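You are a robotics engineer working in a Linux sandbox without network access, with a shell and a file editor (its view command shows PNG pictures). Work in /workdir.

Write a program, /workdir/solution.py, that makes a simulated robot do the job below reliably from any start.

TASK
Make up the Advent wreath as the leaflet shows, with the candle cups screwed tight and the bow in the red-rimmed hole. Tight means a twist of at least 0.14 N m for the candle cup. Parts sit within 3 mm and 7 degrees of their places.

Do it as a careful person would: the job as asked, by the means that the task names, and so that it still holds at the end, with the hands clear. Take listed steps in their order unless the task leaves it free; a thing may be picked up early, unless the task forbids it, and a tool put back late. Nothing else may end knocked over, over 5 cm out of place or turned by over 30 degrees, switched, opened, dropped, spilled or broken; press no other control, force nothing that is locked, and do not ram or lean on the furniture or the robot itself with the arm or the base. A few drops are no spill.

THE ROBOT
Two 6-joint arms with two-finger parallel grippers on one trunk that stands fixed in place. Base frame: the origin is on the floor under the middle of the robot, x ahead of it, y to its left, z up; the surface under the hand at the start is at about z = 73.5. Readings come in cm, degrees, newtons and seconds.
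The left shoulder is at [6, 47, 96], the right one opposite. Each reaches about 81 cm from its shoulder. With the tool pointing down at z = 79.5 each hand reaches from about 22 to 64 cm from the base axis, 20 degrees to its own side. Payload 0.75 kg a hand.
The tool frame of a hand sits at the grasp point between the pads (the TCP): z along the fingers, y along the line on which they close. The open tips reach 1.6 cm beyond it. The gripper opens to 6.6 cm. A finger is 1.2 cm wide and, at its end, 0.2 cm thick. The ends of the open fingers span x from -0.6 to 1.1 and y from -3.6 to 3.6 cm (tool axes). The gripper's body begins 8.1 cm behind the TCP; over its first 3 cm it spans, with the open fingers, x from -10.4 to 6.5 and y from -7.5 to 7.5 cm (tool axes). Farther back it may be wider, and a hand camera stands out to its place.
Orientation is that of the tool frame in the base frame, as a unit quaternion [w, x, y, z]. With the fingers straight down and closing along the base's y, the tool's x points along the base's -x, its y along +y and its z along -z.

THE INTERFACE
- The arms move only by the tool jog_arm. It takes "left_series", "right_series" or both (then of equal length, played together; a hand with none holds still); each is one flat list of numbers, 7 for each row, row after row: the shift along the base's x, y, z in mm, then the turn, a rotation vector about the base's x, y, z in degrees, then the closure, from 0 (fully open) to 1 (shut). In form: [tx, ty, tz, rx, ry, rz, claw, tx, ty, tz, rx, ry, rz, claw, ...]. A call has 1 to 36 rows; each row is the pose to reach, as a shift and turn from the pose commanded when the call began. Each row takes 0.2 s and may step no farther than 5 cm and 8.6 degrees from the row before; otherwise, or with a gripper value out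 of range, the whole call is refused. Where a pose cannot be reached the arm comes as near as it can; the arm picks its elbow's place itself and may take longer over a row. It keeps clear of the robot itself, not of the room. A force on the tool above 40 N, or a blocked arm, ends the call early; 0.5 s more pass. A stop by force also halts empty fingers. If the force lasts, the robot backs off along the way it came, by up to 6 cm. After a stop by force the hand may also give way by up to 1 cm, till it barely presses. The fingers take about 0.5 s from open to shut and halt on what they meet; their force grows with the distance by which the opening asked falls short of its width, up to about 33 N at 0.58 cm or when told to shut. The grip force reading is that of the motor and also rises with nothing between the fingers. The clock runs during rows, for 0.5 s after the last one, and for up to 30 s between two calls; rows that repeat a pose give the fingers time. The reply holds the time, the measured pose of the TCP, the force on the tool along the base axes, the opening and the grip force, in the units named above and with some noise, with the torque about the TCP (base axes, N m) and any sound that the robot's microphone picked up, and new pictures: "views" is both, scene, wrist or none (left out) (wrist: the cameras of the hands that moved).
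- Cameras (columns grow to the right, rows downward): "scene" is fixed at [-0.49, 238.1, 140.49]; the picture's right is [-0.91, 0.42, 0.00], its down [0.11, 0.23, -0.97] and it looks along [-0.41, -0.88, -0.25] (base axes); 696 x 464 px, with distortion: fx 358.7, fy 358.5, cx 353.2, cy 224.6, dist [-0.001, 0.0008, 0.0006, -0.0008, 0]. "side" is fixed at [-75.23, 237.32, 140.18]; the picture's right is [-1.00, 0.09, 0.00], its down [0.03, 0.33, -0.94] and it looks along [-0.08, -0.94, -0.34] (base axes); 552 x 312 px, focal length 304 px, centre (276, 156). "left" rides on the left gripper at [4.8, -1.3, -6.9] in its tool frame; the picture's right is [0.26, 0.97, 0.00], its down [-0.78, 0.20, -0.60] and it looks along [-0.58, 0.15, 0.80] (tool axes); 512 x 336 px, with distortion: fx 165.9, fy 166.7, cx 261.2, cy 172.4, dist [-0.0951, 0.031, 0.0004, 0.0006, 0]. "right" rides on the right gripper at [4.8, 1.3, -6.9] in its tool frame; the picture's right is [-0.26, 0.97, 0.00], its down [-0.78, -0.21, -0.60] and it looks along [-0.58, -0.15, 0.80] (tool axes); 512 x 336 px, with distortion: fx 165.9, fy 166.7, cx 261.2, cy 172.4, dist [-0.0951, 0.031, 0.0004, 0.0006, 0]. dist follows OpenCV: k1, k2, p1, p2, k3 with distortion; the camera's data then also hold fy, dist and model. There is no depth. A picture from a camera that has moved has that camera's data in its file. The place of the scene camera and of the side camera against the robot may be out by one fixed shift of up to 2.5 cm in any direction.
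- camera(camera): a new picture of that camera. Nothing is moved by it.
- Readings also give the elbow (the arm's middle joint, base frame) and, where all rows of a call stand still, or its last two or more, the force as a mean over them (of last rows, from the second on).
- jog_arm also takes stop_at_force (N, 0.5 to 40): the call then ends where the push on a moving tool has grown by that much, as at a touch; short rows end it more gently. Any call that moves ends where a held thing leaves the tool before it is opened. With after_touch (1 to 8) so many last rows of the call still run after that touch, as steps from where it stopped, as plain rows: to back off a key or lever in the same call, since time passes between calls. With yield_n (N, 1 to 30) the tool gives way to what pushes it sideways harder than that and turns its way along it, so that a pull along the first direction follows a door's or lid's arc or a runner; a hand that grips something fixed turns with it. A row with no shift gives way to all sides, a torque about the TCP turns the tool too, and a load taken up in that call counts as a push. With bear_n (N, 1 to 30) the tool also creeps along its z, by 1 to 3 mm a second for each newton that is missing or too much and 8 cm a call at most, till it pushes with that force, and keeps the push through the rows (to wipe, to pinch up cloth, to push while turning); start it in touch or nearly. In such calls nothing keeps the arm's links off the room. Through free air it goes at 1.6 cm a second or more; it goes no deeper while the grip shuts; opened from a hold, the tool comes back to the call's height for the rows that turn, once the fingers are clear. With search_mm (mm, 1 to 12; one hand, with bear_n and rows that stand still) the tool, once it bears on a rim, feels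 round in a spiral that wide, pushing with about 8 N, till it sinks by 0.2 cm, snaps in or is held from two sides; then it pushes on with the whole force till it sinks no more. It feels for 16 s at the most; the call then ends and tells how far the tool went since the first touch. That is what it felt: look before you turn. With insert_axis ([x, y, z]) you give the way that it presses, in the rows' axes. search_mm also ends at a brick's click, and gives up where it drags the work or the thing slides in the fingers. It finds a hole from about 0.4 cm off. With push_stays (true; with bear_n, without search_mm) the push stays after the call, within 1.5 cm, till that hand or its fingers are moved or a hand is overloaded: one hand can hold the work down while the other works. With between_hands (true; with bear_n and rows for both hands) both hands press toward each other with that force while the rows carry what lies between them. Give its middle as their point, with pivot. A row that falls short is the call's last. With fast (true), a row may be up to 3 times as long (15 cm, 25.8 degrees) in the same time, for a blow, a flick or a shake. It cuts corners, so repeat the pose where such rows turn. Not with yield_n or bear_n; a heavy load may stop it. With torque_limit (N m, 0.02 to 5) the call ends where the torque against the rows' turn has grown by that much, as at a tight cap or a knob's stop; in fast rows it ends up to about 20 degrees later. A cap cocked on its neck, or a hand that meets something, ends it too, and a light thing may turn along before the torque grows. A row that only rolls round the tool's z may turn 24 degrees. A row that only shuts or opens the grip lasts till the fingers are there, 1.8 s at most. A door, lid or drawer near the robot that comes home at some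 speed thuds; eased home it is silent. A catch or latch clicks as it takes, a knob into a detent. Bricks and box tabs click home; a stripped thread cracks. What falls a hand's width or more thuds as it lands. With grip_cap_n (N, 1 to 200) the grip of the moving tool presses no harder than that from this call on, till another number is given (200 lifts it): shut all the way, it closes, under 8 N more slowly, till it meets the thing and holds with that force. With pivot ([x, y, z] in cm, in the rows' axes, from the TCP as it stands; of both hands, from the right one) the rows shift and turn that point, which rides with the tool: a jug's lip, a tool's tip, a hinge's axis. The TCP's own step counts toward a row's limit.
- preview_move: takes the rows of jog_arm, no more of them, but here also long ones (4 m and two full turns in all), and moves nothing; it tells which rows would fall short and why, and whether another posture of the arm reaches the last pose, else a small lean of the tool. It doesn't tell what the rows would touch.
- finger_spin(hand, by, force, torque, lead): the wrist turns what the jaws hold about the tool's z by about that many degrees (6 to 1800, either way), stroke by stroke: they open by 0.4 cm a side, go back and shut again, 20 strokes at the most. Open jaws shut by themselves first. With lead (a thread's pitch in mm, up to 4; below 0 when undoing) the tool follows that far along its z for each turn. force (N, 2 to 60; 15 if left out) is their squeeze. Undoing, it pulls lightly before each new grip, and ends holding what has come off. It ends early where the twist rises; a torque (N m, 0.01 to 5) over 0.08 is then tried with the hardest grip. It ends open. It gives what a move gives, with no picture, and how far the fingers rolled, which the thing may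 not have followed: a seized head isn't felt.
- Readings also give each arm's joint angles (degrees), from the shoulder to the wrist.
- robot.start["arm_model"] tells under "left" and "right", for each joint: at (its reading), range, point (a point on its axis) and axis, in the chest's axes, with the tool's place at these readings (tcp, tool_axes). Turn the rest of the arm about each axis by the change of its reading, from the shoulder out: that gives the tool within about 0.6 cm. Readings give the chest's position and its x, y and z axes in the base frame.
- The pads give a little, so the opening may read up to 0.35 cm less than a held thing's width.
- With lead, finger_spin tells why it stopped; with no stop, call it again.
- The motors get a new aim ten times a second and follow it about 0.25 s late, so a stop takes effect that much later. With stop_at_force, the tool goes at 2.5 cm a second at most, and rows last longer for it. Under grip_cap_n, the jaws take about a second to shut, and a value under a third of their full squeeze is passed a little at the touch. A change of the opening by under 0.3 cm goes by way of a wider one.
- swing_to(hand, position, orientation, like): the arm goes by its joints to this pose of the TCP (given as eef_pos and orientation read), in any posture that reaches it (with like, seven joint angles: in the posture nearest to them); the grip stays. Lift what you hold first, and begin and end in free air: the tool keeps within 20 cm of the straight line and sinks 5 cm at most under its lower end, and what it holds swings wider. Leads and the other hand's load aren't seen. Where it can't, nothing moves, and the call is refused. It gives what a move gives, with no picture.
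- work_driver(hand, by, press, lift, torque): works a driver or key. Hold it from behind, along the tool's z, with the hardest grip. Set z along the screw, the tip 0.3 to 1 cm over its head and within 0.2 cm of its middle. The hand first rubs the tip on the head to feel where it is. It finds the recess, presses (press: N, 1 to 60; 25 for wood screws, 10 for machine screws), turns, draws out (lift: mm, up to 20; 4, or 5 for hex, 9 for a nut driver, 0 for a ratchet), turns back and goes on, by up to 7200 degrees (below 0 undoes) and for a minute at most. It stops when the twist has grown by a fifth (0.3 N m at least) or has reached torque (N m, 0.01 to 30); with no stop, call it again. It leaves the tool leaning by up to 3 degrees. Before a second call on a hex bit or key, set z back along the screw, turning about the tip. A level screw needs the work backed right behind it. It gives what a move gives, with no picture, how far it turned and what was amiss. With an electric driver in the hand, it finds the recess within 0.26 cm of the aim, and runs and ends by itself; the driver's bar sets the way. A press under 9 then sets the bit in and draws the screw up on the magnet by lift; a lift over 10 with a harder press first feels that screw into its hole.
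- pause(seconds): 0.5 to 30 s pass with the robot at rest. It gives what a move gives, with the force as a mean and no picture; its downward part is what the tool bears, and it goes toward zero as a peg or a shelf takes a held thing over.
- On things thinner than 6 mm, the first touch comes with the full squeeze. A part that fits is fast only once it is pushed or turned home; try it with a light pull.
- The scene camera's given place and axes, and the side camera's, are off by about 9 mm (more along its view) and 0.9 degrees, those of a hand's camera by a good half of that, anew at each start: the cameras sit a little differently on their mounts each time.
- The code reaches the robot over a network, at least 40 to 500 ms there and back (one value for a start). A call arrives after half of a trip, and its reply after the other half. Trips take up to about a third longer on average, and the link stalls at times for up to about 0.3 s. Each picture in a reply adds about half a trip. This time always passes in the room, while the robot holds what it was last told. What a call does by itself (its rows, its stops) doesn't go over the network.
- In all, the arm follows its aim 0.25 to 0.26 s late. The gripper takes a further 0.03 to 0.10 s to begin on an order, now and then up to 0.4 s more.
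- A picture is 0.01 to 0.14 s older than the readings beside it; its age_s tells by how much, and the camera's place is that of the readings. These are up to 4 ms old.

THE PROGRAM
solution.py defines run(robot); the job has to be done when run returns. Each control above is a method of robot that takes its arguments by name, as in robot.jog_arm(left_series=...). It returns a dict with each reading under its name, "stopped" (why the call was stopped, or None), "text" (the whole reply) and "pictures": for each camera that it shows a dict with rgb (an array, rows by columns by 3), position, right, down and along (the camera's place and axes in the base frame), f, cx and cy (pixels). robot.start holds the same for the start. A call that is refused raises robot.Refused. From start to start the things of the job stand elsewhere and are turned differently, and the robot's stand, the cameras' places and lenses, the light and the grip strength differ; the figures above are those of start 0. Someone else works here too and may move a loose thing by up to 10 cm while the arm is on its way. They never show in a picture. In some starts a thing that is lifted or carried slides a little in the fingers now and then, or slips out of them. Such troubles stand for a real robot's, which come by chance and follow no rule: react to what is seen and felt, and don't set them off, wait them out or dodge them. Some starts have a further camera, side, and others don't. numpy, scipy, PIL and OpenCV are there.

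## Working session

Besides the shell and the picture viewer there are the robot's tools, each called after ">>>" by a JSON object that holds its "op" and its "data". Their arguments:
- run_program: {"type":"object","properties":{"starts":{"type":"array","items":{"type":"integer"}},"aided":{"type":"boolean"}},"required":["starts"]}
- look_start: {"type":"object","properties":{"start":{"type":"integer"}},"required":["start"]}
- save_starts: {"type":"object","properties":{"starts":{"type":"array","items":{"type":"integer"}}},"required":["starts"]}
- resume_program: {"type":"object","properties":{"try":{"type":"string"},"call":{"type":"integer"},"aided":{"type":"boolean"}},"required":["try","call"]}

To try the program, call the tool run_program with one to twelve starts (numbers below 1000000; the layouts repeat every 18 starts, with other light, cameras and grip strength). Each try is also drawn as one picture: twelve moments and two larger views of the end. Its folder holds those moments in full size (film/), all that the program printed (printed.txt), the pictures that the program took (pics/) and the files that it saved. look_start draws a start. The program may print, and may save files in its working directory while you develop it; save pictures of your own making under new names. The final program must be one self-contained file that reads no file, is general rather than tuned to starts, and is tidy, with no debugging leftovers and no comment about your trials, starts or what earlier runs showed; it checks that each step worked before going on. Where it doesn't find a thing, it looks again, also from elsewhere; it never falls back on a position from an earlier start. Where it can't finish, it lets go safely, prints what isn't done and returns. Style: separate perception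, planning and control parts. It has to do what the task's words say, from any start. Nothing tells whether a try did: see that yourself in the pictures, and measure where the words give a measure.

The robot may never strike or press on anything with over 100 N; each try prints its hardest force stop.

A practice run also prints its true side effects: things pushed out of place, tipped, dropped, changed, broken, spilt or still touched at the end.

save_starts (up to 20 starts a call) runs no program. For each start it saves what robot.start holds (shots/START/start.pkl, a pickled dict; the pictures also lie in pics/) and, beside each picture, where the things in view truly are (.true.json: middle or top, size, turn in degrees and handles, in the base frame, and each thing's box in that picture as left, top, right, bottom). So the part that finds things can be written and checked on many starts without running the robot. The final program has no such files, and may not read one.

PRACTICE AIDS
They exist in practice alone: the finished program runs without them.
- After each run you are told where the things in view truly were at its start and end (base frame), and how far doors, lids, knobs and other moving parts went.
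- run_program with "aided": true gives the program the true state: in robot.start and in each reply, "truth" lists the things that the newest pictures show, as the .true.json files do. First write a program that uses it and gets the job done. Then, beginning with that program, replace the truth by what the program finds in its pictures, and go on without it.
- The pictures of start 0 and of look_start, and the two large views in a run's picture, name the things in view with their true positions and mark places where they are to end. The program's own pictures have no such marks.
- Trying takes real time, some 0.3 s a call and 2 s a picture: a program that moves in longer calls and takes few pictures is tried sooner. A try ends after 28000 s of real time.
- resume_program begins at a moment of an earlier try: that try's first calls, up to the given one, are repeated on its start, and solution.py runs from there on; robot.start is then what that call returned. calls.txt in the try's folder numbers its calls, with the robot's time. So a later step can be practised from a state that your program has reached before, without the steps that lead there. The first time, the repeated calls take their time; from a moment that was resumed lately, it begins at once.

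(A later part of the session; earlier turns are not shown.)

```bash
cd /workdir; cat src/0*.py src/10_geometry.py src/20_shapes.py
```

```text
import collections
import copy
import functools
import itertools

import cv2
import numpy as np
from scipy import ndimage
from scipy.sparse.csgraph import dijkstra
from scipy.spatial.distance import cdist
from scipy.spatial.transform import Rotation

# Lengths are in cm and angles in degrees throughout.

# ======================================================================
# Geometry
# ======================================================================

SIDES = ("left", "right")
UP = np.array([0.0, 0.0, 1.0])
RAD = np.pi / 180


def other(side):
    return "right" if side == "left" else "left"


def norm(v):
    return np.linalg.norm(v, axis=-1)


def unit(v):
    v = np.asarray(v, float)
    return v / np.maximum(norm(v), 1e-12)[..., None]


def turn(vector):
    """Rotation matrix of a rotation vector."""
    return cv2.Rodrigues(np.asarray(vector, float) * RAD)[0]


def turn_vector(matrix):
    return Rotation.from_matrix(matrix).as_rotvec() / RAD


def angle_between(a, b):
    return np.arccos(np.clip(np.sum(unit(a) * unit(b), axis=-1), -1, 1)) / RAD


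def heading(azimuth):
    angle = np.asarray(azimuth, float) * RAD
    return np.stack([np.cos(angle), np.sin(angle), np.zeros_like(angle)], axis=-1)


def azimuth_of(v):
    return np.arctan2(v[..., 1], v[..., 0]) / RAD


def wrap(angle):
    return (angle + 180) % 360 - 180


def skew(v):
    return np.array([[0, -v[2], v[1]], [v[2], 0, -v[0]], [-v[1], v[0], 0]])


def about(axis, angle):
    """Rotation matrices about the x, y or z axis (0, 1, 2) for any number of angles."""
    angle = np.asarray(angle, float) * RAD
    i, j = (axis + 1) % 3, (axis + 2) % 3
    matrix = np.zeros(angle.shape + (3, 3))
    matrix[..., axis, axis] = 1
    matrix[..., i, i] = matrix[..., j, j] = np.cos(angle)
    matrix[..., j, i] = np.sin(angle)
    matrix[..., i, j] = -matrix[..., j, i]
    return matrix


def about_y(angle):
    return about(1, angle)


def about_z(angle):
    return about(2, angle)


def tool_axes(azimuth, lean=0.0):
    """Fingers down, leaning towards the azimuth; the camera sits behind them and looks that way."""
    return about_z(azimuth) @ about_y(180 - lean)


def frame(axis, beside=None):
    """Axes with z along a given axis and y as near to a second direction as can be."""
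    if beside is None:
        beside = np.where(np.abs(axis[..., 2:]) < 0.9, np.cross(UP, axis), [0.0, 1.0, 0.0])
    x = unit(np.cross(beside, axis))
    return np.stack([x, np.cross(axis, x), axis + 0 * x], axis=-1)


def basis(axis):
    """Two unit vectors square to an axis and to each other."""
    return frame(axis).T[:2]


def apply(matrices, vectors):
    return np.einsum("...ij,...j->...i", matrices, vectors)


class Kinematics:
    """One arm: base yaw, shoulder, elbow and a spherical wrist."""

    MOVING = [0, 1, 3, 4, 5, 6]
    UPPER = np.array([5.955, 0.0, 30.0])
    FORE = 30.0
    HAND = 19.975

    def __init__(self, start, side):
        model = start["arm_model"][side]
        self.shoulder = np.round(np.add(start["chest position"], model["point"][1]), 1)
        self.sense = np.sign(model["axis"][0][2])
        self.limits = np.array(model["range"], float)[self.MOVING]

    def chain(self, q):
        """Tool place and axes, and a point and the axis of each joint, for any number of postures."""
        base = about_z(self.sense * q[..., 0])
        upper = base @ about_y(q[..., 1])
        fore = upper @ about_y(q[..., 2])
        rolled = fore @ about_z(self.sense * q[..., 3])
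        axes = rolled @ about_y(q[..., 4]) @ about_z(self.sense * q[..., 5])
        elbow = self.shoulder + upper @ self.UPPER
        wrist = elbow + fore[..., 2] * self.FORE
        shoulder = np.broadcast_to(self.shoulder, elbow.shape)
        points = np.stack([shoulder, shoulder, elbow, wrist, wrist, wrist], axis=-2)
        spins = np.stack([self.sense * base[..., 2], base[..., 1], base[..., 1], self.sense * fore[..., 2],
                          rolled[..., 1], self.sense * axes[..., 2]], axis=-2)
        return wrist + axes[..., 2] * self.HAND, axes, points, spins

    def forward(self, q):
        return self.chain(q)[:2]

    def solutions(self, places, axes):
        """Elbow-up joint angles for many poses, with the wrist bent either way; NaN out of reach."""
        reach = places - axes[..., 2] * self.HAND - self.shoulder
        out, span, upper = np.hypot(reach[..., 0], reach[..., 1]), norm(reach), norm(self.UPPER)
        cosine = (span ** 2 - upper ** 2 - self.FORE ** 2) / (2 * upper * self.FORE)
        bend = np.arccos(np.where(np.abs(cosine) <= 1, cosine, np.nan))
        crook = np.arctan2(self.UPPER[0], self.UPPER[2])
        lead = np.arctan2(self.FORE * np.sin(bend), upper + self.FORE * cosine)
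        yaw = azimuth_of(reach)
        shoulder = (np.arctan2(out, reach[..., 2]) - lead - crook) / RAD
        elbow = (bend + crook) / RAD
        m = np.swapaxes(about_z(yaw) @ about_y(shoulder + elbow), -1, -2) @ axes
        pitch = np.arccos(np.clip(m[..., 2, 2], -1, 1)) / RAD
        roll = self.sense * np.arctan2(m[..., 1, 2], m[..., 0, 2]) / RAD
        spin = self.sense * np.arctan2(m[..., 2, 1], -m[..., 2, 0]) / RAD
        return np.array([np.stack([self.sense * yaw, shoulder, elbow, wrap(roll + half), sign * pitch,
                                   wrap(spin + half)], axis=-1) for half, sign in ((0, 1), (180, -1))])

    def inverse(self, place, axes, near=None):
        """The joint angles nearest to given ones, else those with the least forearm roll; None out of reach."""
        both = self.solutions(np.asarray(place, float), axes)
        if np.isnan(both).any():
            return None
        if near is None:
            return both[np.argmin(np.abs(both[:, 3]) + 1e3 * ~self.allows(both))]
        steps = wrap(both - near)
        return near + steps[np.argmin(norm(steps))]

    def allows(self, q, margin=4.0):
        return np.all((q > self.limits[:, 0] + margin) & (q < self.limits[:, 1] - margin), axis=-1)

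    def load(self, q):
        """Rough torque (N m) of the arm's own weight on the shoulder and the elbow."""
        _, axes, points, spins = self.chain(q)
        elbow, wrist = points[2], points[3]
        weights = np.array([8.0, 7.2, 6.6])
        centres = np.array([0.3 * self.shoulder + 0.7 * elbow, 0.38 * elbow + 0.62 * wrist,
                            wrist + 9 * axes[:, 2]])
        outward = np.cross(spins[1], UP)
        return np.array([weights @ ((centres - self.shoulder) @ outward),
                         weights[1:] @ ((centres[1:] - elbow) @ outward)]) / 100


class View:
    """A hand camera's picture together with the joint readings it was taken at."""

    def __init__(self, picture, side, joints, gap):
        self.rgb, self.side, self.joints, self.gap = picture["rgb"], side, joints, gap
        self.focal = np.array([picture["f"], picture.get("fy", picture["f"])])
        self.centre = np.array([picture["cx"], picture["cy"]])
        self.dist = np.array(picture.get("dist", np.zeros(5)), float)
        self.height, self.width = self.rgb.shape[:2]
        self.place = np.array(picture["position"], float)
        self.axes = Rotation.from_matrix(
            np.array([picture["right"], picture["down"], picture["along"]]).T).as_matrix()
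        self.tool = None

    def project(self, points):
        """Pixels of points; those behind the camera land far outside the picture."""
        local = (np.asarray(points, float) - self.place) @ self.axes
        flat = local[..., :2] / np.maximum(local[..., 2:], 1e-3)
        x, y = flat[..., 0], flat[..., 1]
        k1, k2, p1, p2, k3 = self.dist
        r2 = np.minimum(x * x + y * y, 1e3)
        scale = 1 + r2 * (k1 + r2 * (k2 + r2 * k3))
        bent = np.stack([x * scale + 2 * p1 * x * y + p2 * (r2 + 2 * x * x),
                         y * scale + 2 * p2 * x * y + p1 * (r2 + 2 * y * y)], axis=-1)
        return bent * self.focal + self.centre

    def flatten(self, pixels):
        """Undistorted coordinates on the plane one unit ahead of the camera."""
        matrix = np.array([[self.focal[0], 0, self.centre[0]], [0, self.focal[1], self.centre[1]], [0, 0, 1]])
        pixels = np.asarray(pixels, float)
        flat = cv2.undistortPointsIter(pixels.reshape(-1, 1, 2), matrix, self.dist, None, None, (3, 30, 1e-6))
        return flat.reshape(pixels.shape)

    def rays(self, pixels):
        flat = self.flatten(pixels)
        return unit(np.concatenate([flat, np.ones_like(flat[..., :1])], axis=-1)) @ self.axes.T

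    def on_level(self, pixels, z):
        rays = self.rays(pixels)
        return self.place + rays * ((z - self.place[2]) / np.minimum(rays[..., 2:], -1e-3))

    def inside(self, pixels, margin=0):
        x, y = pixels[..., 0], pixels[..., 1]
        return (x >= margin) & (x <= self.width - 1 - margin) & (y >= margin) & (y <= self.height - 1 - margin)


# ======================================================================
# Models of the parts and of the hand
# ======================================================================

MATERIALS = ("red", "gold", "cone", "wood", "purple", "pink", "rack", "grey", "green", "bare")


def dome(middle, radius, angles):
    return [(middle + radius * np.sin(angle * RAD), radius * np.cos(angle * RAD)) for angle in angles]


class Shape:
    """A solid of revolution: convex pieces of (height, radius), stacked from the end that goes into the wreath."""

    SLANTS = 60

    def __init__(self, middle, pieces, spacing=0.3):
        self.middle, self.spacing = middle, spacing
        self.materials = [MATERIALS.index(material) for material, _ in pieces]
        self.profiles = [np.array(profile, float) - [middle, 0] for _, profile in pieces]
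        self.profile = np.vstack(self.profiles)
        self.width = self.profile[:, 1].max()
        self.top = self.profile[:, 0].max()

    def radius(self, height):
        """Radius at heights counted from the middle."""
        return np.max([np.interp(height, *profile.T, left=0, right=0) for profile in self.profiles], axis=0)

    def depth(self, axes):
        """How far the lowest point lies under the middle."""
        rise = axes[..., 2:]
        return np.max(self.profile[:, 1] * np.sqrt(1 - np.minimum(rise ** 2, 1)) - self.profile[:, 0] * rise, axis=-1)

    def silhouette(self, slant):
        """Visible outline seen from a slant to the axis: rows of point, normal, piece and length."""
        frame = np.array([[-np.cos(slant), 0, np.sin(slant)], [0, 1, 0]])
        ways = heading(np.arange(1.5, 360, 3))[:, :2]
        normals = ways @ frame
        outward = unit(normals[:, :2])
        reaches = [np.c_[normals[:, 2], norm(normals[:, :2])] @ profile.T for profile in self.profiles]
        rows = []
        for piece, (profile, reach) in enumerate(zip(self.profiles, reaches)):
            height, radius = profile[reach.argmax(axis=1)].T
            corners = np.c_[outward * radius[:, None], height]
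            corners = np.vstack([corners, corners[:1]])
            run = np.r_[0, np.cumsum(norm(np.diff(corners @ frame.T, axis=0)) + 1e-9)]
            count = int(run[-1] / (self.spacing * (0.6 if radius.max() < 0.6 else 1))) + 1
            stations = (np.arange(count) + 0.5) * run[-1] / count
            points, ahead, behind = (np.transpose([np.interp(stations + lead, run, column, period=run[-1])
                                                   for column in corners.T]) for lead in (0, 0.08, -0.08))
            normal = unit((ahead - behind) @ frame.T)[:, ::-1] * [1, -1] @ frame
            seen = np.ones(count, bool)
            for neighbour, (its_profile, its_reach) in enumerate(zip(self.profiles, reaches)):
                if neighbour != piece:
                    covers = (points @ normals.T < its_reach.max(axis=1) + 0.04).all(axis=1)
                    hides = (neighbour > piece) == (slant < np.pi / 2) or abs(slant - np.pi / 2) < 0.2
                    joins = norm(points[:, :2]) < np.interp(points[:, 2], *its_profile.T, left=0, right=0)
                    seen &= ~(covers & (hides or self.materials[neighbour] == self.materials[piece]) | joins)
            rows.append(np.c_[points, normal, np.full(count, piece), np.full(count, run[-1] / count)][seen])
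        return np.vstack(rows)

    def outlines(self):
        """Silhouettes for all slants, padded with rows of no length."""
        found = [self.silhouette((step + 0.5) * np.pi / self.SLANTS) for step in range(self.SLANTS)]
        table = np.zeros((self.SLANTS, max(map(len, found)), 8), np.float32)
        for step, rows in enumerate(found):
            table[step, :len(rows)] = rows
        return table

    def field(self):
        """Distance from the surface over height and radius, in cells of half a millimetre."""
        solid = np.arange(0, 12, 0.05) < self.radius(np.arange(-12, 12, 0.05))[:, None]
        return np.float32(0.05 * (ndimage.distance_transform_edt(~solid) - ndimage.distance_transform_edt(solid)))


STEM = ("wood", [(0, 0.3), (2.4, 0.3)])
CAP = ("gold", [(2.2, 0.48), (2.9, 0.48)])
BALL = dome(4.22, 1.6, range(-90, 91, 6))
CANDLE = [(0, 1.08), (11.7, 1.05), (12.9, 0.25)]
SHAPES = {
    "cup": Shape(2.3, [("gold", [(0, 1.1), (1.1, 1.1)]), ("gold", [(1.0, 1.75), (1.3, 1.9)]),
                       ("gold", [(1.2, 1.27), (3.3, 1.27)])]),
    "bow": Shape(3.2, [STEM, ("red", [(2.2, 1.6), (2.5, 2.5), (3.1, 2.68), (3.9, 2.35), (4.7, 1.55), (5.15, 0.6)])],
                 0.4),
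    "cone": Shape(3.5, [STEM, ("cone", [(2.2, 0.6), (2.5, 1.15), (2.9, 1.43), (3.5, 1.53), (4.2, 1.43), (5.0, 1.18),
                                        (5.8, 0.82), (6.35, 0.42)])]),
    "gold": Shape(4.22, [STEM, CAP, ("gold", BALL)]),
    "red": Shape(4.22, [STEM, CAP, ("red", BALL)]),
    "purple": Shape(6.5, [("purple", CANDLE)], 0.4),
    "pink": Shape(6.5, [("pink", CANDLE)], 0.4),
    "hole": Shape(0, [("bare", [(-0.02, 0.65), (0, 0.65)])], 0.15),
    "disc": Shape(0, [("bare", [(-0.02, 0.9), (0, 0.9)])], 0.18),
}
PICKS = ("bow", "cone", "gold", "red")
CANDLES = ("purple", "pink")


class Part:
    """A part's kind, the place of its middle, and its axis, which points away from its foot."""

    def __init__(self, kind, centre, axis, quality=1.0):
        self.kind, self.shape, self.quality = kind, SHAPES[kind], quality
        self.centre, self.axis = np.array(centre, float), unit(axis)

    @property
    def foot(self):
        return self.centre - self.shape.middle * self.axis

    @property
    def tilt(self):
        return angle_between(self.axis, UP)

    def moved(self, place, axes):
        """The same part, taken from a frame's own axes into the frame's surroundings."""
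        return Part(self.kind, place + axes @ self.centre, axes @ self.axis, self.quality)

    def within(self, place, axes):
        return self.moved(-axes.T @ place, axes.T)

    def distance(self, points):
        """From the part's surface, for points within 12 cm of it."""
        offset = points - self.centre
        height = offset @ self.axis
        radius = np.sqrt(np.maximum(np.sum(offset * offset, axis=-1) - height ** 2, 0))
        field = self.shape.field
        return field[np.clip((height + 12.025) / 0.05, 0, len(field) - 1).astype(int),
                     np.minimum(radius / 0.05 + 0.5, field.shape[1] - 1).astype(int)]

    def spheres(self):
        """Centres and radii of spheres that stand in for the part."""
        heights = np.linspace(0.3 - self.shape.middle, self.shape.top - 0.5, 7)
        return self.centre + heights[:, None] * self.axis, self.shape.radius(heights)

    def hull(self, margin=0.0):
        """Points round each convex piece of the part."""
        circle = heading(np.arange(0, 360, 30))[:, :2] @ basis(self.axis)
        return [np.vstack([self.centre + (height + sign * margin) * self.axis + (radius + margin) * circle
                           for height, radius in profile for sign in (1, -1)]) for profile in self.shape.profiles]


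def standing(kind, foot):
    return Part(kind, foot + SHAPES[kind].middle * UP, UP)


def finger_section(z):
    """A finger's extent along the tool's x, and its thickness, at a level along the tool's z."""
    return (np.interp(z, [-6.3, 1.5], [-3.3, -0.6]), np.interp(z, [-7.3, -3.8, 1.5], [2.3, 2.8, 1.05]),
            np.interp(z, [-5.1, 1.5], [2.7, 0.2]))


def finger_corners(gap, sign):
    z = np.linspace(-7.3, 1.5, 12)
    low, high, thickness = finger_section(z)
    return np.vstack([np.c_[x, sign * (gap / 2 + share * thickness), z] for x in (low, high) for share in (0, 1)])


@functools.cache
def hand_spheres(gap):
    """Centres (tool frame) and radii of spheres that enclose the hand, with more room far from the tips."""
    rows = [(-0.5, y, -9.4, 3.2) for y in (-5.6, -1.9, 1.9, 5.6)] + [(0, 0, z, 4.2) for z in (-13, -16.5, -20)]
    rows += [(x, y, z, 3.1) for x, z in ((-8.2, -10.3), (-6.5, -12)) for y in (-0.8, 0.8)]
    rows += [(5, y, -7.7, 2.1) for y in (-1.2, 1.2)]
    for z in (1.4, 0.8, 0, -1, -2.2, -3.6, -5.3):
        low, high, thickness = finger_section(z)
        for x in np.linspace(low + thickness / 2, high - thickness / 2, 3):
            rows += [(x, sign * (gap + thickness) / 2, z, thickness / 2 + 0.06 * (1.5 - z)) for sign in (1, -1)]
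    rows = np.array(rows, float)
    return rows[:, :3], rows[:, 3]cat: 'src/0*.py': No such file or directory
```

```bash
cd /workdir; cat src/30_calibration.py
```

```text
# ======================================================================
# Perception: the wreath, and the arms' true geometry measured against it
# ======================================================================

RING = 12.0
# Each site of the wreath: its bearing from the back as the leaflet draws it, and its mark.
SITES = [(180, "red"), (135, "stud"), (112, "hole"), (90, "hole"), (68, "hole"), (45, "stud"), (12, "hole"),
         (-12, "hole"), (-45, "stud"), (-68, "hole"), (-90, "hole"), (-112, "hole"), (-135, "stud")]
BEARINGS = np.array([bearing for bearing, _ in SITES], float)


def green_mask(rgb):
    r, g, b = np.moveaxis(rgb.astype(np.float32), -1, 0)
    return (g > 1.1 * r + 2) & (g > 1.05 * b)


def find_marks(view):
    """Rims and washers: bright patches enclosed by green. Returns (pixel, kind) pairs."""
    image = view.rgb.astype(np.float32)
    labels, _ = ndimage.label(~ndimage.binary_closing(green_mask(view.rgb)))
    marks = []
    for index, box in enumerate(ndimage.find_objects(labels), 1):
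        rows, columns = box
        if min(rows.start, columns.start) < 3 or rows.stop > view.height - 3 or columns.stop > view.width - 3:
            continue
        box = np.s_[rows.start - 2:rows.stop + 2, columns.start - 2:columns.stop + 2]
        patch, blob = image[box], labels[box] == index
        if not 14 <= blob.sum() <= 2500:
            continue
        pixels = patch[blob]
        bright = pixels[pixels[:, 0] >= np.percentile(pixels[:, 0], 80)].mean(axis=0)
        if bright[0] < 90:
            continue
        kind = "red" if bright[0] > 1.6 * bright[1] else "hole" if bright[0] > 1.18 * bright[2] else "stud"
        level = patch[..., 0] - (0.5 * patch[..., 1] if kind == "red" else 0)
        fine = cv2.resize(level * ndimage.binary_dilation(blob), None, fx=4, fy=4, interpolation=cv2.INTER_CUBIC)
        points = np.argwhere(fine > 0.6 * np.percentile(level[blob], 85))[:, ::-1]
        if len(points) < 50:
            continue
        outline = (cv2.convexHull(points.astype(np.int32))[:, 0] + 0.5) / 4 - 0.5
        marks.append((outline + [box[1].start, box[0].start], kind))
    return marks


def mark_centre(view, outline):
    """The pixel of a level disc's true centre, and the disc's widths along its two axes."""
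    flat = view.on_level(outline, view.place[2] - 10)[:, :2] - view.place[:2]
    moments = cv2.moments(flat.astype(np.float32))
    area = max(moments["m00"], 1e-9)
    centre = np.array([moments["m10"], moments["m01"]]) / area
    spread = np.linalg.eigvalsh([[moments["mu20"], moments["mu11"]], [moments["mu11"], moments["mu02"]]]) / area
    return view.project(view.place + np.append(centre, -10)), 4 * np.sqrt(np.maximum(spread, 0)) / 10


class Calibration:
    """Joint zero errors, camera mounts and the wreath's pose, fitted to the marks seen so far."""

    WREATH = slice(0, 4)
    PER_ARM = 14
    ARM_SPREAD = np.r_[2, 2, 2, 5, 2, 2, 0.1, 0.2, [0.5] * 3, [0.5] * 3]
    JOINT_NOISE = 0.1
    PIXEL_NOISE = 0.2

    def __init__(self, kinematics, table_z):
        self.kinematics = kinematics
        self.mounts = {}
        self.sightings = []
        self.found = False
        self.prior = np.zeros(4 + 2 * self.PER_ARM)
        self.prior[2] = table_z + 4.0
        self.spread = np.r_[50, 50, 1.0, 90, self.ARM_SPREAD, self.ARM_SPREAD]
        self.values = self.prior.copy()
        self.information = np.diag(self.spread ** -2.0)

    def first(self, side):
        return 4 + self.PER_ARM * SIDES.index(side)

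    def joint_error(self, side, q):
        """What the true joint angles have more than the readings."""
        own = self.values[self.first(side):]
        error = own[:6].copy()
        error[1:3] += own[6:8] * self.kinematics[side].load(q)
        return error

    def mount(self, side):
        own = self.values[self.first(side):]
        place, axes = self.mounts[side]
        return place + own[8:11], turn(own[11:14]) @ axes

    def sites(self):
        x, y, z, yaw = self.values[self.WREATH]
        return np.array([x, y, z]) + RING * np.array([heading(bearing + yaw) for bearing in BEARINGS])

    def locate(self, view, slack=0.0):
        """Give a view the camera's and the tool's true pose."""
        q = view.joints + self.joint_error(view.side, view.joints) + slack
        view.tool = place, axes = self.kinematics[view.side].forward(q)
        offset, tilt = self.mount(view.side)
        view.place, view.axes = place + axes @ offset, axes @ tilt
        return view

    def adopt(self, view):
        """Take the nominal mount from the first view of a hand and sharpen the joint readings of each."""
        arm = self.kinematics[view.side]
        place, axes = arm.forward(view.joints)
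        offset, tilt = self.mounts.setdefault(view.side, (axes.T @ (view.place - place), axes.T @ view.axes))
        axes = view.axes @ tilt.T
        sharper = arm.inverse(view.place - axes @ offset, axes, view.joints)
        if sharper is not None and np.abs(sharper - view.joints).max() < 0.15:
            view.joints = (view.joints + sharper) / 2
        return self.locate(view)

    def linearise(self, view, points):
        """Flat picture coordinates of points and their change with joints, own parameters and the points."""
        arm = self.kinematics[view.side]
        _, axes, pivots, spins = arm.chain(view.joints + self.joint_error(view.side, view.joints))
        self.locate(view)
        local = (points - view.place) @ view.axes
        flat = local[:, :2] / local[:, 2:]
        by_local = np.concatenate([np.tile(np.eye(2), (len(points), 1, 1)), -flat[:, :, None]], axis=2)
        by_point = by_local / local[:, 2, None, None] @ view.axes.T
        by_joint = -by_point @ np.cross(spins, points[:, None] - pivots).transpose(0, 2, 1) * RAD
        by_tilt = by_point @ np.array([skew(v) for v in points - view.place]) @ axes * RAD
        by_own = np.concatenate([by_joint, by_joint[..., 1:3] * arm.load(view.joints), -by_point @ axes, by_tilt], 2)
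        return flat, by_joint, by_own, by_point

    def equations(self, view, indices, seen):
        """Residuals in pixels of one view's marks, their Jacobian and that by the joints alone."""
        sites = self.sites()[indices]
        flat, by_joint, by_own, by_point = self.linearise(view, sites)
        jacobian = np.zeros((len(indices), 2, len(self.values)))
        jacobian[..., :3] = by_point
        jacobian[..., 3] = np.einsum("nij,nj->ni", by_point, np.cross(UP, sites - self.values[:3])) * RAD
        jacobian[..., self.first(view.side):self.first(view.side) + self.PER_ARM] = by_own
        focal = view.focal[0]
        return (focal * (seen - flat).ravel(), focal * jacobian.reshape(-1, len(self.values)),
                focal * by_joint.reshape(-1, 6))

    def weigh(self, residual, by_joint):
        """Weights that allow for each view's own small joint slack and for stray marks."""
        noise = np.full(len(residual), self.PIXEL_NOISE)
        shared = self.JOINT_NOISE ** 2 * by_joint @ by_joint.T
        for _ in range(3):
            weight = np.linalg.inv(np.diag(noise ** 2) + shared)
            left = noise ** 2 * (weight @ residual)
            noise = self.PIXEL_NOISE * np.sqrt(1 + (left / (2 * self.PIXEL_NOISE)) ** 2)
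        return weight

    def solve(self, rounds=2):
        for step in range(rounds):
            information = np.diag(self.spread ** -2.0)
            pull = information @ (self.prior - self.values)
            for view, indices, seen in self.sightings:
                residual, jacobian, by_joint = self.equations(view, indices, seen)
                settled = step >= rounds - 2
                weight = self.weigh(residual * settled, by_joint)
                if settled:
                    weight /= max(1.0, residual @ weight @ residual / (4 * len(residual)))
                information += jacobian.T @ weight @ jacobian
                pull += jacobian.T @ weight @ residual
            self.values += np.linalg.solve(information, pull)
            self.information = information

    def recognise(self, view, pixels, kinds):
        """Match marks to sites by their pattern alone. Returns site index -> mark index."""
        flat = view.flatten(pixels)
        level = view.on_level(pixels, self.values[2])[:, :2] @ [1, 1j]
        ring = RING * np.exp(1j * BEARINGS * RAD)
        alike = np.array([[kind == mark or {kind, mark} == {"stud", "hole"} for _, mark in SITES] for kind in kinds])
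        same = np.array([[kind == mark for _, mark in SITES] for kind in kinds])
        guesses = []
        for a, b in itertools.combinations(range(len(level)), 2):
            if abs(level[a] - level[b]) < 8:
                continue
            for i, j in itertools.product(np.flatnonzero(same[a]), np.flatnonzero(same[b])):
                gain = (level[a] - level[b]) / (ring[i] - ring[j]) if i != j else 0
                centre = level[a] - gain * ring[i]
                if not 0.8 < abs(gain) < 1.25:
                    continue
                if self.found and (abs(wrap(np.angle(gain) / RAD - self.values[3])) > 15
                                   or abs(centre - self.values[:2] @ [1, 1j]) > 8):
                    continue
                apart = np.abs(level[:, None] - centre - gain * ring) + 9 * ~alike + 0.8 * ~same
                guesses.append((np.minimum(apart.min(axis=1), 2).sum(), apart))
        model = np.c_[ring.real, ring.imag, np.zeros(len(ring))]
        best = {}
        for _, apart in sorted(guesses, key=lambda guess: guess[0])[:12]:
            pairs = {site: mark for mark, site in enumerate(apart.argmin(axis=1))
                     if apart[mark, site] < 2 and apart[:, site].argmin() == mark}
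            while len(pairs) >= max(6, len(best) + 1):
                points, seen = model[list(pairs)], flat[list(pairs.values())]
                _, spin, shift = cv2.solvePnP(points, seen, np.eye(3), None, flags=cv2.SOLVEPNP_SQPNP)
                error = norm(cv2.projectPoints(points, spin, shift, np.eye(3), None)[0][:, 0] - seen) * view.focal[0]
                if error.max() < 1.0:
                    best = pairs
                    break
                pairs.pop(list(pairs)[error.argmax()])
        return best

    def observe(self, view, bare=range(len(SITES))):
        """Use the marks in a view; bare lists the sites that nothing covers yet. Returns how many were used."""
        pixels, kinds = [], []
        for outline, kind in find_marks(view):
            pixel, widths = mark_centre(view, outline)
            widths = widths * (view.place[2] - self.values[2])
            if 0.9 < widths[0] and widths[1] < min(2.9, 1.2 * widths[0] + 0.1):
                pixels.append(pixel)
                kinds.append(kind)
        if not pixels:
            return 0
        pixels = np.array(pixels)
        trained = sum(seen.side == view.side for seen, _, _ in self.sightings) >= 5
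        if trained:
            apart = norm(view.on_level(pixels, self.values[2])[:, None] - self.sites())
            pairs = {site: apart[:, site].argmin() for site in bare if apart[:, site].min() < 0.9}
        else:
            pairs = self.recognise(view, pixels, kinds) if len(pixels) >= 6 else {}
        if not pairs or not self.found and 0 not in pairs:
            return 0
        indices, pixels = list(pairs), pixels[list(pairs.values())]
        if not self.found:
            level = view.on_level(pixels, self.values[2])[:, :2] @ [1, 1j]
            ring = RING * np.exp(1j * BEARINGS[indices] * RAD)
            yaw = np.angle(np.vdot(ring - ring.mean(), level - level.mean()))
            centre = level.mean() - ring.mean() * np.exp(1j * yaw)
            self.values[[0, 1, 3]] = self.prior[[0, 1, 3]] = centre.real, centre.imag, yaw / RAD
            self.found = True
        self.sightings.append((view, indices, view.flatten(pixels)))
        self.solve(2 if trained else 5)
        residual, _, by_joint = self.equations(*self.sightings[-1])
        self.locate(view, self.JOINT_NOISE ** 2 * by_joint.T @ self.weigh(residual, by_joint) @ residual)
        return len(indices)
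```

```bash
cd /workdir; cat src/40_perception.py src/45_world.py
```

```text
# ======================================================================
# Perception: the parts, by matching their outlines in several views
# ======================================================================

RANDOM = np.random.default_rng(0)


def ramp(x, none, full):
    return np.clip((x - none) / (full - none), 0, 1)


def chroma(rgb):
    """Redness, and green against magenta, which shadows leave unchanged."""
    r, g, b = np.moveaxis(np.log(rgb + 4), -1, 0)
    return r - g, 2 * g - r - b


def grain(rgb):
    """Texture in every direction at once, which straight edges lack."""
    grey = np.log(rgb.mean(axis=2) + 8)
    dx, dy = cv2.Sobel(grey, cv2.CV_32F, 1, 0) / 8, cv2.Sobel(grey, cv2.CV_32F, 0, 1) / 8
    xx, xy, yy = (cv2.GaussianBlur(product, (0, 0), 1.5) for product in (dx * dx, dx * dy, dy * dy))
    return np.sqrt(np.maximum((xx + yy) / 2 - np.hypot((xx - yy) / 2, xy), 0))


def material_maps(rgb, white):
    """How much each pixel looks like each material, with the board's chroma as the white balance."""
    rgb = rgb.astype(np.float32)
    smooth = cv2.GaussianBlur(rgb, (0, 0), 0.6)
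    redness, tint = (channel - np.float32(level) for channel, level in zip(chroma(smooth), white))
    blueness = -redness - tint
    rough = grain(rgb)
    warm = ramp(redness, -0.17, -0.09)
    red = ramp(redness, 0.35, 0.6) * ramp(tint, -0.3, -0.5) * ramp(blueness - redness, -0.25, -0.45)
    green = ramp(redness, -0.2, -0.32) * ramp(tint, 0.05, 0.2)
    gold = ramp(tint, 0.17, 0.33) * ramp(redness, -0.3, -0.2)
    glare = ramp(smooth[..., 1], 240, 250) * ramp(cv2.GaussianBlur(gold, (0, 0), 4), 0.1, 0.25)
    wax = ramp(tint, -0.3, -0.45) * ramp(blueness - redness, -0.55, -0.35)
    violet = ramp(cv2.GaussianBlur(wax * (blueness - redness), (0, 0), 2) / (cv2.GaussianBlur(wax, (0, 0), 2) + 1e-3),
                  0.15, 0.3)
    dull = warm * ramp(tint, -0.55, -0.4) * (1 - red)
    brown = ramp(tint, -0.04, -0.1)
    scaly = ramp(rough, 0.08, 0.14) * ramp(tint, 0.15, 0.05)
    maps = {"red": red, "gold": np.maximum(gold, glare), "purple": wax * violet, "pink": wax * (1 - violet),
            "cone": dull * ramp(rough, 0.02, 0.045) * np.maximum(brown, scaly),
            "wood": warm * ramp(tint, -0.02, 0.07) * ramp(tint, 0.5, 0.35),
            "rack": dull * brown * ramp(blueness, 0.3, 0.2) * ramp(redness, -0.08, -0.02),
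            "grey": ramp(blueness, 0.1, 0.17) * ramp(redness, -0.03, -0.09) * (1 - green),
            "green": green, "bare": 1 - green}
    return np.array([maps[material] for material in MATERIALS], np.float32)


def sample(image, pixels):
    """An image's values at any array of pixels; zero outside it."""
    flat = np.clip(pixels, -9, 30000).astype(np.float32).reshape(-1, 2)
    padded = np.resize(flat, (len(flat) // 1000 + 1, min(len(flat), 1000), 2))
    values = cv2.remap(image, padded, None, cv2.INTER_LINEAR).reshape(-1, *image.shape[2:])
    return values[:len(flat)].reshape(pixels.shape[:-1] + image.shape[2:])


def board_chroma(views, centre):
    """The colour of the board inside the wreath, as a camera shows it."""
    points = centre + np.vstack([radius * heading(np.arange(0, 360, 30)) for radius in (1.5, 3.5, 5.5)])
    colours = np.vstack([sample(view.rgb, view.project(points)) for view in views]).astype(np.float32)
    return np.median(chroma(colours[(colours[:, 0] > 100) & (colours[:, 0] < 250)]), axis=1)


def covered(view, hulls):
    """The same view with the convex hulls of some sets of points struck from what it can see."""
    mask = np.ones((view.height, view.width), np.uint8)
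    for points in hulls:
        points = points[(points - view.place) @ view.axes[:, 2] > 0.5]
        if len(points) > 2:
            pixels = np.clip(view.project(points), -3000, 3000).astype(np.int32)
            cv2.fillConvexPoly(mask, cv2.convexHull(pixels), 0)
    view = copy.copy(view)
    view.clear = view.clear * cv2.erode(mask, np.ones((3, 3), np.uint8), borderValue=0)
    return view


def finger_hulls(place, axes, gap):
    return [place + finger_corners(gap, sign) @ axes.T for sign in (1, -1)]


def prepared(view, white):
    """The view with its material maps, and a mask of what its own fingers leave clear."""
    view.maps = np.uint8(255 * material_maps(view.rgb, white))
    view.clear = np.ones((view.height, view.width), np.uint8)
    return covered(view, finger_hulls(*view.tool, view.gap))


def outline_in(view, shape, centres, axes):
    """Outline pixels of many poses of a shape, their outward step per cm, their pieces and their lengths."""
    sight = unit(view.place - centres)
    along = np.sum(sight * axes, axis=1)
    facing = unit(sight - along[:, None] * axes + 1e-6)
    frames = np.stack([facing, np.cross(axes, facing), axes], axis=1).astype(np.float32)
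    rows = shape.outlines[(np.arccos(np.clip(along, -0.9999, 0.9999)) / np.pi * Shape.SLANTS).astype(int)]
    points = centres[:, None].astype(np.float32) + rows[..., :3] @ frames
    pixels = view.project(points)
    outward = 10 * (view.project(points + 0.1 * rows[..., 3:6] @ frames) - pixels)
    return pixels, outward, rows[..., 6].astype(int), rows[..., 7]


def evidence(view, shape, centres, axes, reach, stem=1.5):
    """For each outline point: how well the picture supports it (about -1 to 1), and its weight."""
    pixels, outward, pieces, lengths = outline_in(view, shape, centres, axes)
    thin = np.array([profile[:, 1].max() < 0.6 for profile in shape.profiles])[pieces]
    pixel = unit(outward)
    step = np.where(thin[..., None], min(reach, 0.15), reach) * outward + 0.5 * pixel
    sheet = view.maps.reshape(-1, view.width)
    layer = np.stack([np.zeros_like(pieces), view.height * np.array(shape.materials)[pieces]], axis=-1)
    inner, outer = (sample(sheet, pixels + layer + sign * step) / np.float32(255) for sign in (-1, 1))
    across = sample(view.rgb, pixels + 0.9 * pixel).astype(np.float32), sample(view.rgb, pixels - 0.9 * pixel)
    contrast = norm(across[0] - across[1]) / (norm(across[0] + across[1]) + 40)
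    edge = contrast / (contrast + 0.06)
    support = 0.6 * (inner - outer) + 0.5 * (inner - 0.8) + 1.2 * (edge - 0.45)
    seen = sample(view.clear, pixels - step) * sample(view.clear, pixels + step)
    return support, lengths * seen * np.where(thin, stem, 1)


def match(shape, views, centres, axes, reach, stem=1.5):
    """Total support of many poses of a shape, in cm of outline."""
    axes = np.broadcast_to(axes, centres.shape)
    return sum(np.sum(np.multiply(*evidence(view, shape, centres, axes, reach, stem)), axis=1) for view in views)


def quality(part, views):
    """Mean support along the outline that the views show; less if they show little of it."""
    found = [evidence(view, part.shape, part.centre[None], part.axis[None], 0.2) for view in views]
    whole = part.shape.outlines[..., 7].sum(axis=1).mean()
    return sum(np.sum(support * weights) for support, weights in found) / (
        sum(np.sum(weights) for _, weights in found) + 0.2 * whole)


def breed(score, guesses, shake, rounds=14, brood=160):
    """Improve guesses by mixing the best; score(guesses, reach) looks ever closer. Returns the best and its score."""
    for left in np.linspace(1, 0, rounds):
        scores = score(guesses, 0.06 + 0.24 * left)
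        best = guesses[np.argsort(-scores)[:int(10 + 22 * left)]]
        a, b, c = best[RANDOM.integers(len(best), size=(3, brood))]
        noise = RANDOM.normal(size=a.shape) * (0.012 + 0.13 * left ** 2) * shake
        guesses = np.vstack([best, a + RANDOM.uniform(0, 0.8, (brood, 1)) * (b - c) + noise])
    return best[norm(best - best[0]) < 0.3].mean(axis=0), scores.max()


def fit(kind, views, centres, axes, prior, upright=False, stem=1.5):
    """The pose of a part that the views and a prior support most, starting from guesses. Returns it and its score."""
    shape = SHAPES[kind]
    lever = max(shape.middle - 1, 2.0)

    def score(poses, reach):
        places, pointers = poses[:, :3], unit(poses[:, 3:])
        slack = (norm(poses[:, 3:]) - lever) ** 2
        return match(shape, views, places, pointers, reach, stem) + prior(places, pointers) - slack

    guesses = np.hstack([centres, lever * np.broadcast_to(UP if upright else axes, centres.shape)])
    best, total = breed(score, guesses, np.repeat([1, 0 if upright else 1.5], 3))
    part = Part(kind, best[:3], best[3:])
    part.quality = quality(part, views)
    return part, total


def scatter(spread, count=500):
    return RANDOM.normal(size=(count, 3)) * spread


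def fit_resting(kind, views, near, world):
    """A part near a given point that stands or lies on the table, the board or a rack."""
    shape = SHAPES[kind]

    def prior(centres, axes):
        lowest = centres[:, 2] - shape.depth(axes) - world.board
        floating = np.where(axes[:, 2] > 0.9, 5 * len(views) * np.maximum(lowest - 0.5, 0), 1.5 * np.clip(lowest - 0.7, 0, 2))
        return (-12 * np.maximum(-1.3 - lowest, 0) - floating - 3 * (axes[:, 2] < -0.7)
                - 3 * np.maximum(norm(centres - near) - 0.6 * shape.middle, 0))

    upright, support = fit(kind, views, np.r_[near[:2], world.board + shape.middle] + scatter(0.6), UP, prior, True)
    best, most = upright, support + 0.3 * shape.middle * len(views)
    centre, spread = near, 0.7
    for _ in range(3):
        part, support = fit(kind, views, centre + scatter(spread, 700), unit(scatter(1, 700)), prior)
        if support > most:
            best, most = part, support
        centre, spread = best.centre, 0.08 if kind in ("gold", "red") else 0.3
    return best


def fit_held(expected, views, tool, spread):
    """A part in the fingers, within about a spread (cm) of where it is expected."""
    place, axes = tool

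    def prior(centres, pointers):
        grasp = centres + np.sum((place - centres) * pointers, axis=1)[:, None] * pointers
        return -(((grasp - place) @ axes[:, 1] / 0.5) ** 2 + (norm(centres - expected.centre) / (2 * spread)) ** 2
                 + (norm(pointers - expected.axis) * 1.5 / spread) ** 2)

    guesses = expected.centre + scatter(spread / 2, 800), unit(expected.axis + scatter(spread / 3, 800))
    return fit(expected.kind, views, *guesses, prior, stem=3.0)[0]


def offset_of(part, view, within):
    """The shift across the line of sight that lays a known part on its picture, and how well it then fits."""
    across = np.array(basis(unit(part.centre - view.place)))

    def score(shifts, reach):
        return match(part.shape, [view], part.centre + shifts @ across, part.axis, reach) - (norm(shifts) / within) ** 2

    steps = np.arange(-within, within + 0.01, 0.1)
    shift = breed(score, np.array(list(itertools.product(steps, steps))), 0.5, rounds=8, brood=80)[0] @ across
    return shift, quality(part.moved(shift, np.eye(3)), [view])


def consensus(views, points, materials):
    """How much the views agree that points are of each material, and how many views' worth see them."""
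    total, weight = 0, 0
    for view in views:
        pixels, offset = view.project(points), view.place - points
        share = sample(view.clear, pixels) * ramp(norm(offset), 50, 28) * ramp(offset[..., 2] / norm(offset), 0.3, 0.7)
        total = total + share * [sample(view.maps[MATERIALS.index(name)], pixels) / 255 for name in materials]
        weight = weight + share
    return total / (weight + 0.1), weight


def best_views(views, point, count=4):
    """The nearest views that show all round a point, from different sides."""
    ring = point + np.vstack([2.2 * heading(np.arange(0, 360, 45)), [UP, -UP]])
    costs = np.array([norm(view.place - point) + 60 * (1 - sample(view.clear, view.project(ring)).mean())
                      for view in views])
    sights = unit([view.place - point for view in views])
    chosen = []
    while len(chosen) < count and costs.min() < (50 if len(chosen) < 2 else 42):
        chosen.append(costs.argmin())
        costs += 10 * ramp(angle_between(sights, sights[chosen[-1]]), 25, 5)
        costs[chosen[-1]] = np.inf
    return [views[index] for index in chosen]


def detect(views, world, wanted, area):
    """Loose parts within an area (low and high corner); wanted says how many of each kind there may be."""
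    looks = {"red": ("red", "bow"), "gold": ("gold", "cup"), "cone": ("cone",), "purple": ("purple",), "pink": ("pink",)}
    looks = {material: kinds for material, kinds in looks.items() if any(wanted.get(kind) for kind in kinds)}
    levels = world.board + np.array([0.7, 1.9, 3.3, 4.7, 7.0, 10.0])
    grid = np.stack(np.meshgrid(*(np.arange(low, high, 0.5) for low, high in np.transpose(area)), levels,
                                indexing="ij"), axis=-1)
    votes, weight = consensus(views, grid, list(looks))
    open_air = (world.fixed_distance(grid.reshape(-1, 3)).reshape(weight.shape) > 0.3) * ramp(weight, 0.6, 1.4)
    found = []
    for kinds, vote in zip(looks.values(), votes):
        vote = ndimage.gaussian_filter(vote * open_air, (1.3, 1.3, 0))
        if kinds[0] in CANDLES:
            vote[..., -2] = 1.2 * vote[..., -3:].mean(axis=-1)
        else:
            vote[..., -2] = 0
        vote[..., -1] = 0
        peaks = (vote == ndimage.maximum_filter(vote, (5, 5, 11))) & (vote > 0.25)
        for point in grid[peaks][np.argsort(-vote[peaks])][:6 + 2 * sum(wanted.get(kind, 0) for kind in kinds)]:
            near = best_views(views, point, 6 if kinds[0] in CANDLES else 4)
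            if len(near) >= 2 and all(part.distance(point) > 0.3 for part in world.parts()):
                found += [fit_resting(kind, near, point, world) for kind in kinds]
    parts, others = [], []
    for part in sorted(found, key=lambda part: -part.quality):
        if part.quality > 0.3 and all(max(rival.distance(part.centre), part.distance(rival.centre)) > 0.5
                                      for rival in parts + others + world.parts()):
            room = sum(rival.kind == part.kind for rival in parts) < wanted.get(part.kind, 0)
            (parts if room else others).append(part)
    return parts


def fit_wreath(views, world, slide, twist):
    """The shift and turn of the wreath, within given bounds, that lay its marks and parts on the views."""
    groups = collections.defaultdict(list)
    for index in range(len(SITES)):
        groups[world.topmost(index).kind].append(world.topmost(index).centre - world.centre)

    def score(guesses, reach):
        total = -np.sum((guesses / [slide, slide, RING * twist * RAD]) ** 2, axis=1)
        for kind, offsets in groups.items():
            centres = world.centre + apply(about_z(guesses[:, 2, None] / RING / RAD), offsets) + guesses[:, None] * [1, 1, 0]
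            support = match(SHAPES[kind], views, centres.reshape(-1, 3), UP, reach) / SHAPES[kind].width
            total += support.reshape(len(guesses), -1).sum(axis=1)
        return total

    guesses = RANDOM.uniform(-1, 1, (700, 3)) * [slide, slide, RING * twist * RAD]
    x, y, arc = breed(score, guesses, 1.0, rounds=8, brood=60)[0]
    return np.array([x, y, 0]), arc / RING / RAD


def ring_centre(views, world):
    """Where the green ring lies, however far it was moved."""
    (green,), weight = consensus(views, world.level(2.0), ["green"])
    radius = np.hypot(*np.mgrid[-70:71, -70:71]) * world.CELL
    band = np.float32(np.abs(radius - RING) < 2.7) - 0.7 * np.float32(np.abs(np.abs(radius - RING) - 4.2) < 1)
    fit = cv2.filter2D(np.float32(green), -1, band, borderType=cv2.BORDER_CONSTANT)
    return np.r_[world.cells[np.unravel_index(fit.argmax(), fit.shape)], world.centre[2]]


# ======================================================================
# Perception: what stands where
# ======================================================================

class World:
    """The wreath, the parts and the fixed things round them, as distances for the planner."""

    CELL = 0.25
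    BOARD, RACK, RIM = 0.9, 2.5, 3.0
    CUP_SEAT = 0.05
    LEAFLET_DEPTH, LEAFLET_HEIGHT = 22.0, 27.0
    TRUNK_FRONT, TRUNK_TOP = 16.5, 89.0

    def __init__(self, calibration):
        self.centre, self.yaw = calibration.values[:3].copy(), calibration.values[3]
        self.board = self.centre[2] - self.RIM
        self.area = np.array([[self.TRUNK_FRONT + 2, self.centre[1] - 66], [self.centre[0] + 38, self.centre[1] + 62]])
        self.cells = np.stack(np.meshgrid(*(np.arange(low, high, self.CELL) for low, high in self.area.T),
                                          indexing="ij"), axis=-1)
        self.to_board = np.zeros(self.cells.shape[:2], np.float32)
        self.to_rack = self.to_board + 50
        self.leaflet = self.centre[0] + RING + 4, self.centre[1] - 22, self.centre[1] + 22
        self.headroom = 14.0
        self.loose, self.seated = [], {}

    def site(self, index):
        return self.centre + RING * heading(BEARINGS[index] + self.yaw)

    def mark(self, index):
        return standing("hole" if SITES[index][1] == "hole" else "disc", self.site(index))

    def seat(self, index, kind):
        """Where a part belongs."""
        height = -2.2 if kind in PICKS else self.CUP_SEAT + (1.1 if kind in CANDLES else 0)
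        return standing(kind, self.site(index) + height * UP)

    def topmost(self, index):
        return self.seat(index, self.seated[index][-1]) if self.seated.get(index) else self.mark(index)

    def parts(self):
        return self.loose + [self.seat(index, kind) for index, kinds in self.seated.items() for kind in kinds]

    def level(self, height):
        return np.concatenate([self.cells, np.full(self.cells.shape[:2] + (1,), self.board + height)], axis=-1)

    def map_leaflet(self, views):
        """The leaflet is the pale thing that stands on the board behind the wreath."""
        (grey,), _ = consensus(views, self.level(0), ["grey"])
        x, y = self.cells[:, 0, 0], self.cells[0, :, 1]
        rows = np.flatnonzero((grey[:, np.abs(y - self.centre[1]) < 10].mean(axis=1) > 0.4) & (x > self.centre[0] + RING))
        if len(rows):
            pale = (grey[rows[0]:rows[0] + 8].mean(axis=0) > 0.3) & (np.abs(y - self.centre[1]) < 30)
            labels, _ = ndimage.label(ndimage.binary_closing(pale, iterations=12))
            span = y[labels == np.bincount(labels[labels > 0], minlength=1).argmax()]
            self.leaflet = x[rows[0]] - 1.0, span.min() - 0.5, span.max() + 0.5

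    def map_ground(self, views):
        """Where the board ends and where the racks stand."""
        views = [covered(view, [hull for part in self.loose for hull in part.hull(0.15)]) for view in views]
        (grey,), weight = consensus(views, self.level(0), ["grey"])
        weight = np.minimum(weight, 1)
        table = ndimage.gaussian_filter(grey * weight, 4) > 0.55 * ndimage.gaussian_filter(weight, 4) + 1e-3
        self.to_board = np.float32(self.CELL * ndimage.distance_transform_edt(table))
        (rack,), weight = consensus(views, self.level(self.RACK - 0.2), ["rack"])
        rack = ndimage.binary_opening(ndimage.binary_closing((rack > 0.55) & (weight > 0.5), iterations=3), iterations=2)
        self.to_rack = np.float32(self.CELL * ndimage.distance_transform_edt(~rack))
        self.headroom = 0.0

    def slab_distance(self, points, to_edge, top):
        aside = sample(to_edge, (points[:, 1::-1] - self.area[0, ::-1]) / self.CELL)
        inside = np.all((points[:, :2] > self.area[0]) & (points[:, :2] < self.area[1] - self.CELL), axis=1)
        above = points[:, 2] - top
        return np.where(inside, np.where(aside > 0, np.hypot(aside, np.maximum(above, 0)), above), 50)

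    def fixed_distance(self, points):
        """To the leaflet, the wreath and the robot's own trunk."""
        x, y, z = points.T
        front, right, left = self.leaflet
        half, height = self.LEAFLET_DEPTH / 2, self.LEAFLET_HEIGHT
        slope = (np.abs(x - front - half) * height + (z - self.board - height) * half) / np.hypot(half, height)
        aside = np.maximum(right - y, y - left)
        leaflet = np.hypot(np.maximum(slope, 0), np.maximum(aside, 0)) + np.minimum(np.maximum(slope, aside), 0)
        out = np.maximum(np.abs(np.hypot(x - self.centre[0], y - self.centre[1]) - RING) - 1.2, 0)
        wreath = np.hypot(out, np.maximum(z - self.centre[2] + 1.7, 0)) - 1.7
        trunk = np.maximum(x - self.TRUNK_FRONT, z - self.TRUNK_TOP)
        return np.minimum(np.minimum(leaflet, wreath), trunk)

    def distance(self, points, without=(), give=0.0):
        """To the nearest thing, leaving out some loose parts and letting the others yield by a give."""
        nearest = np.minimum(self.fixed_distance(points), points[:, 2] - self.board - self.headroom + self.BOARD)
        low = np.flatnonzero(points[:, 2] < self.board + 23)
        points, least = points[low], nearest[low]
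        if len(low):
            least = np.minimum(least, self.slab_distance(points, self.to_board, self.board))
            least = np.minimum(least, self.slab_distance(points, self.to_rack, self.board + self.RACK))
        for part in self.parts():
            if part not in without:
                reach = part.shape.middle + 5
                near = np.flatnonzero((np.abs(points[:, 0] - part.centre[0]) < reach)
                                      & (np.abs(points[:, 1] - part.centre[1]) < reach))
                yields = give if part in self.loose and part.kind not in CANDLES else 0
                least[near] = np.minimum(least[near], part.distance(points[near]) + yields)
        nearest[low] = least
        return nearest
```

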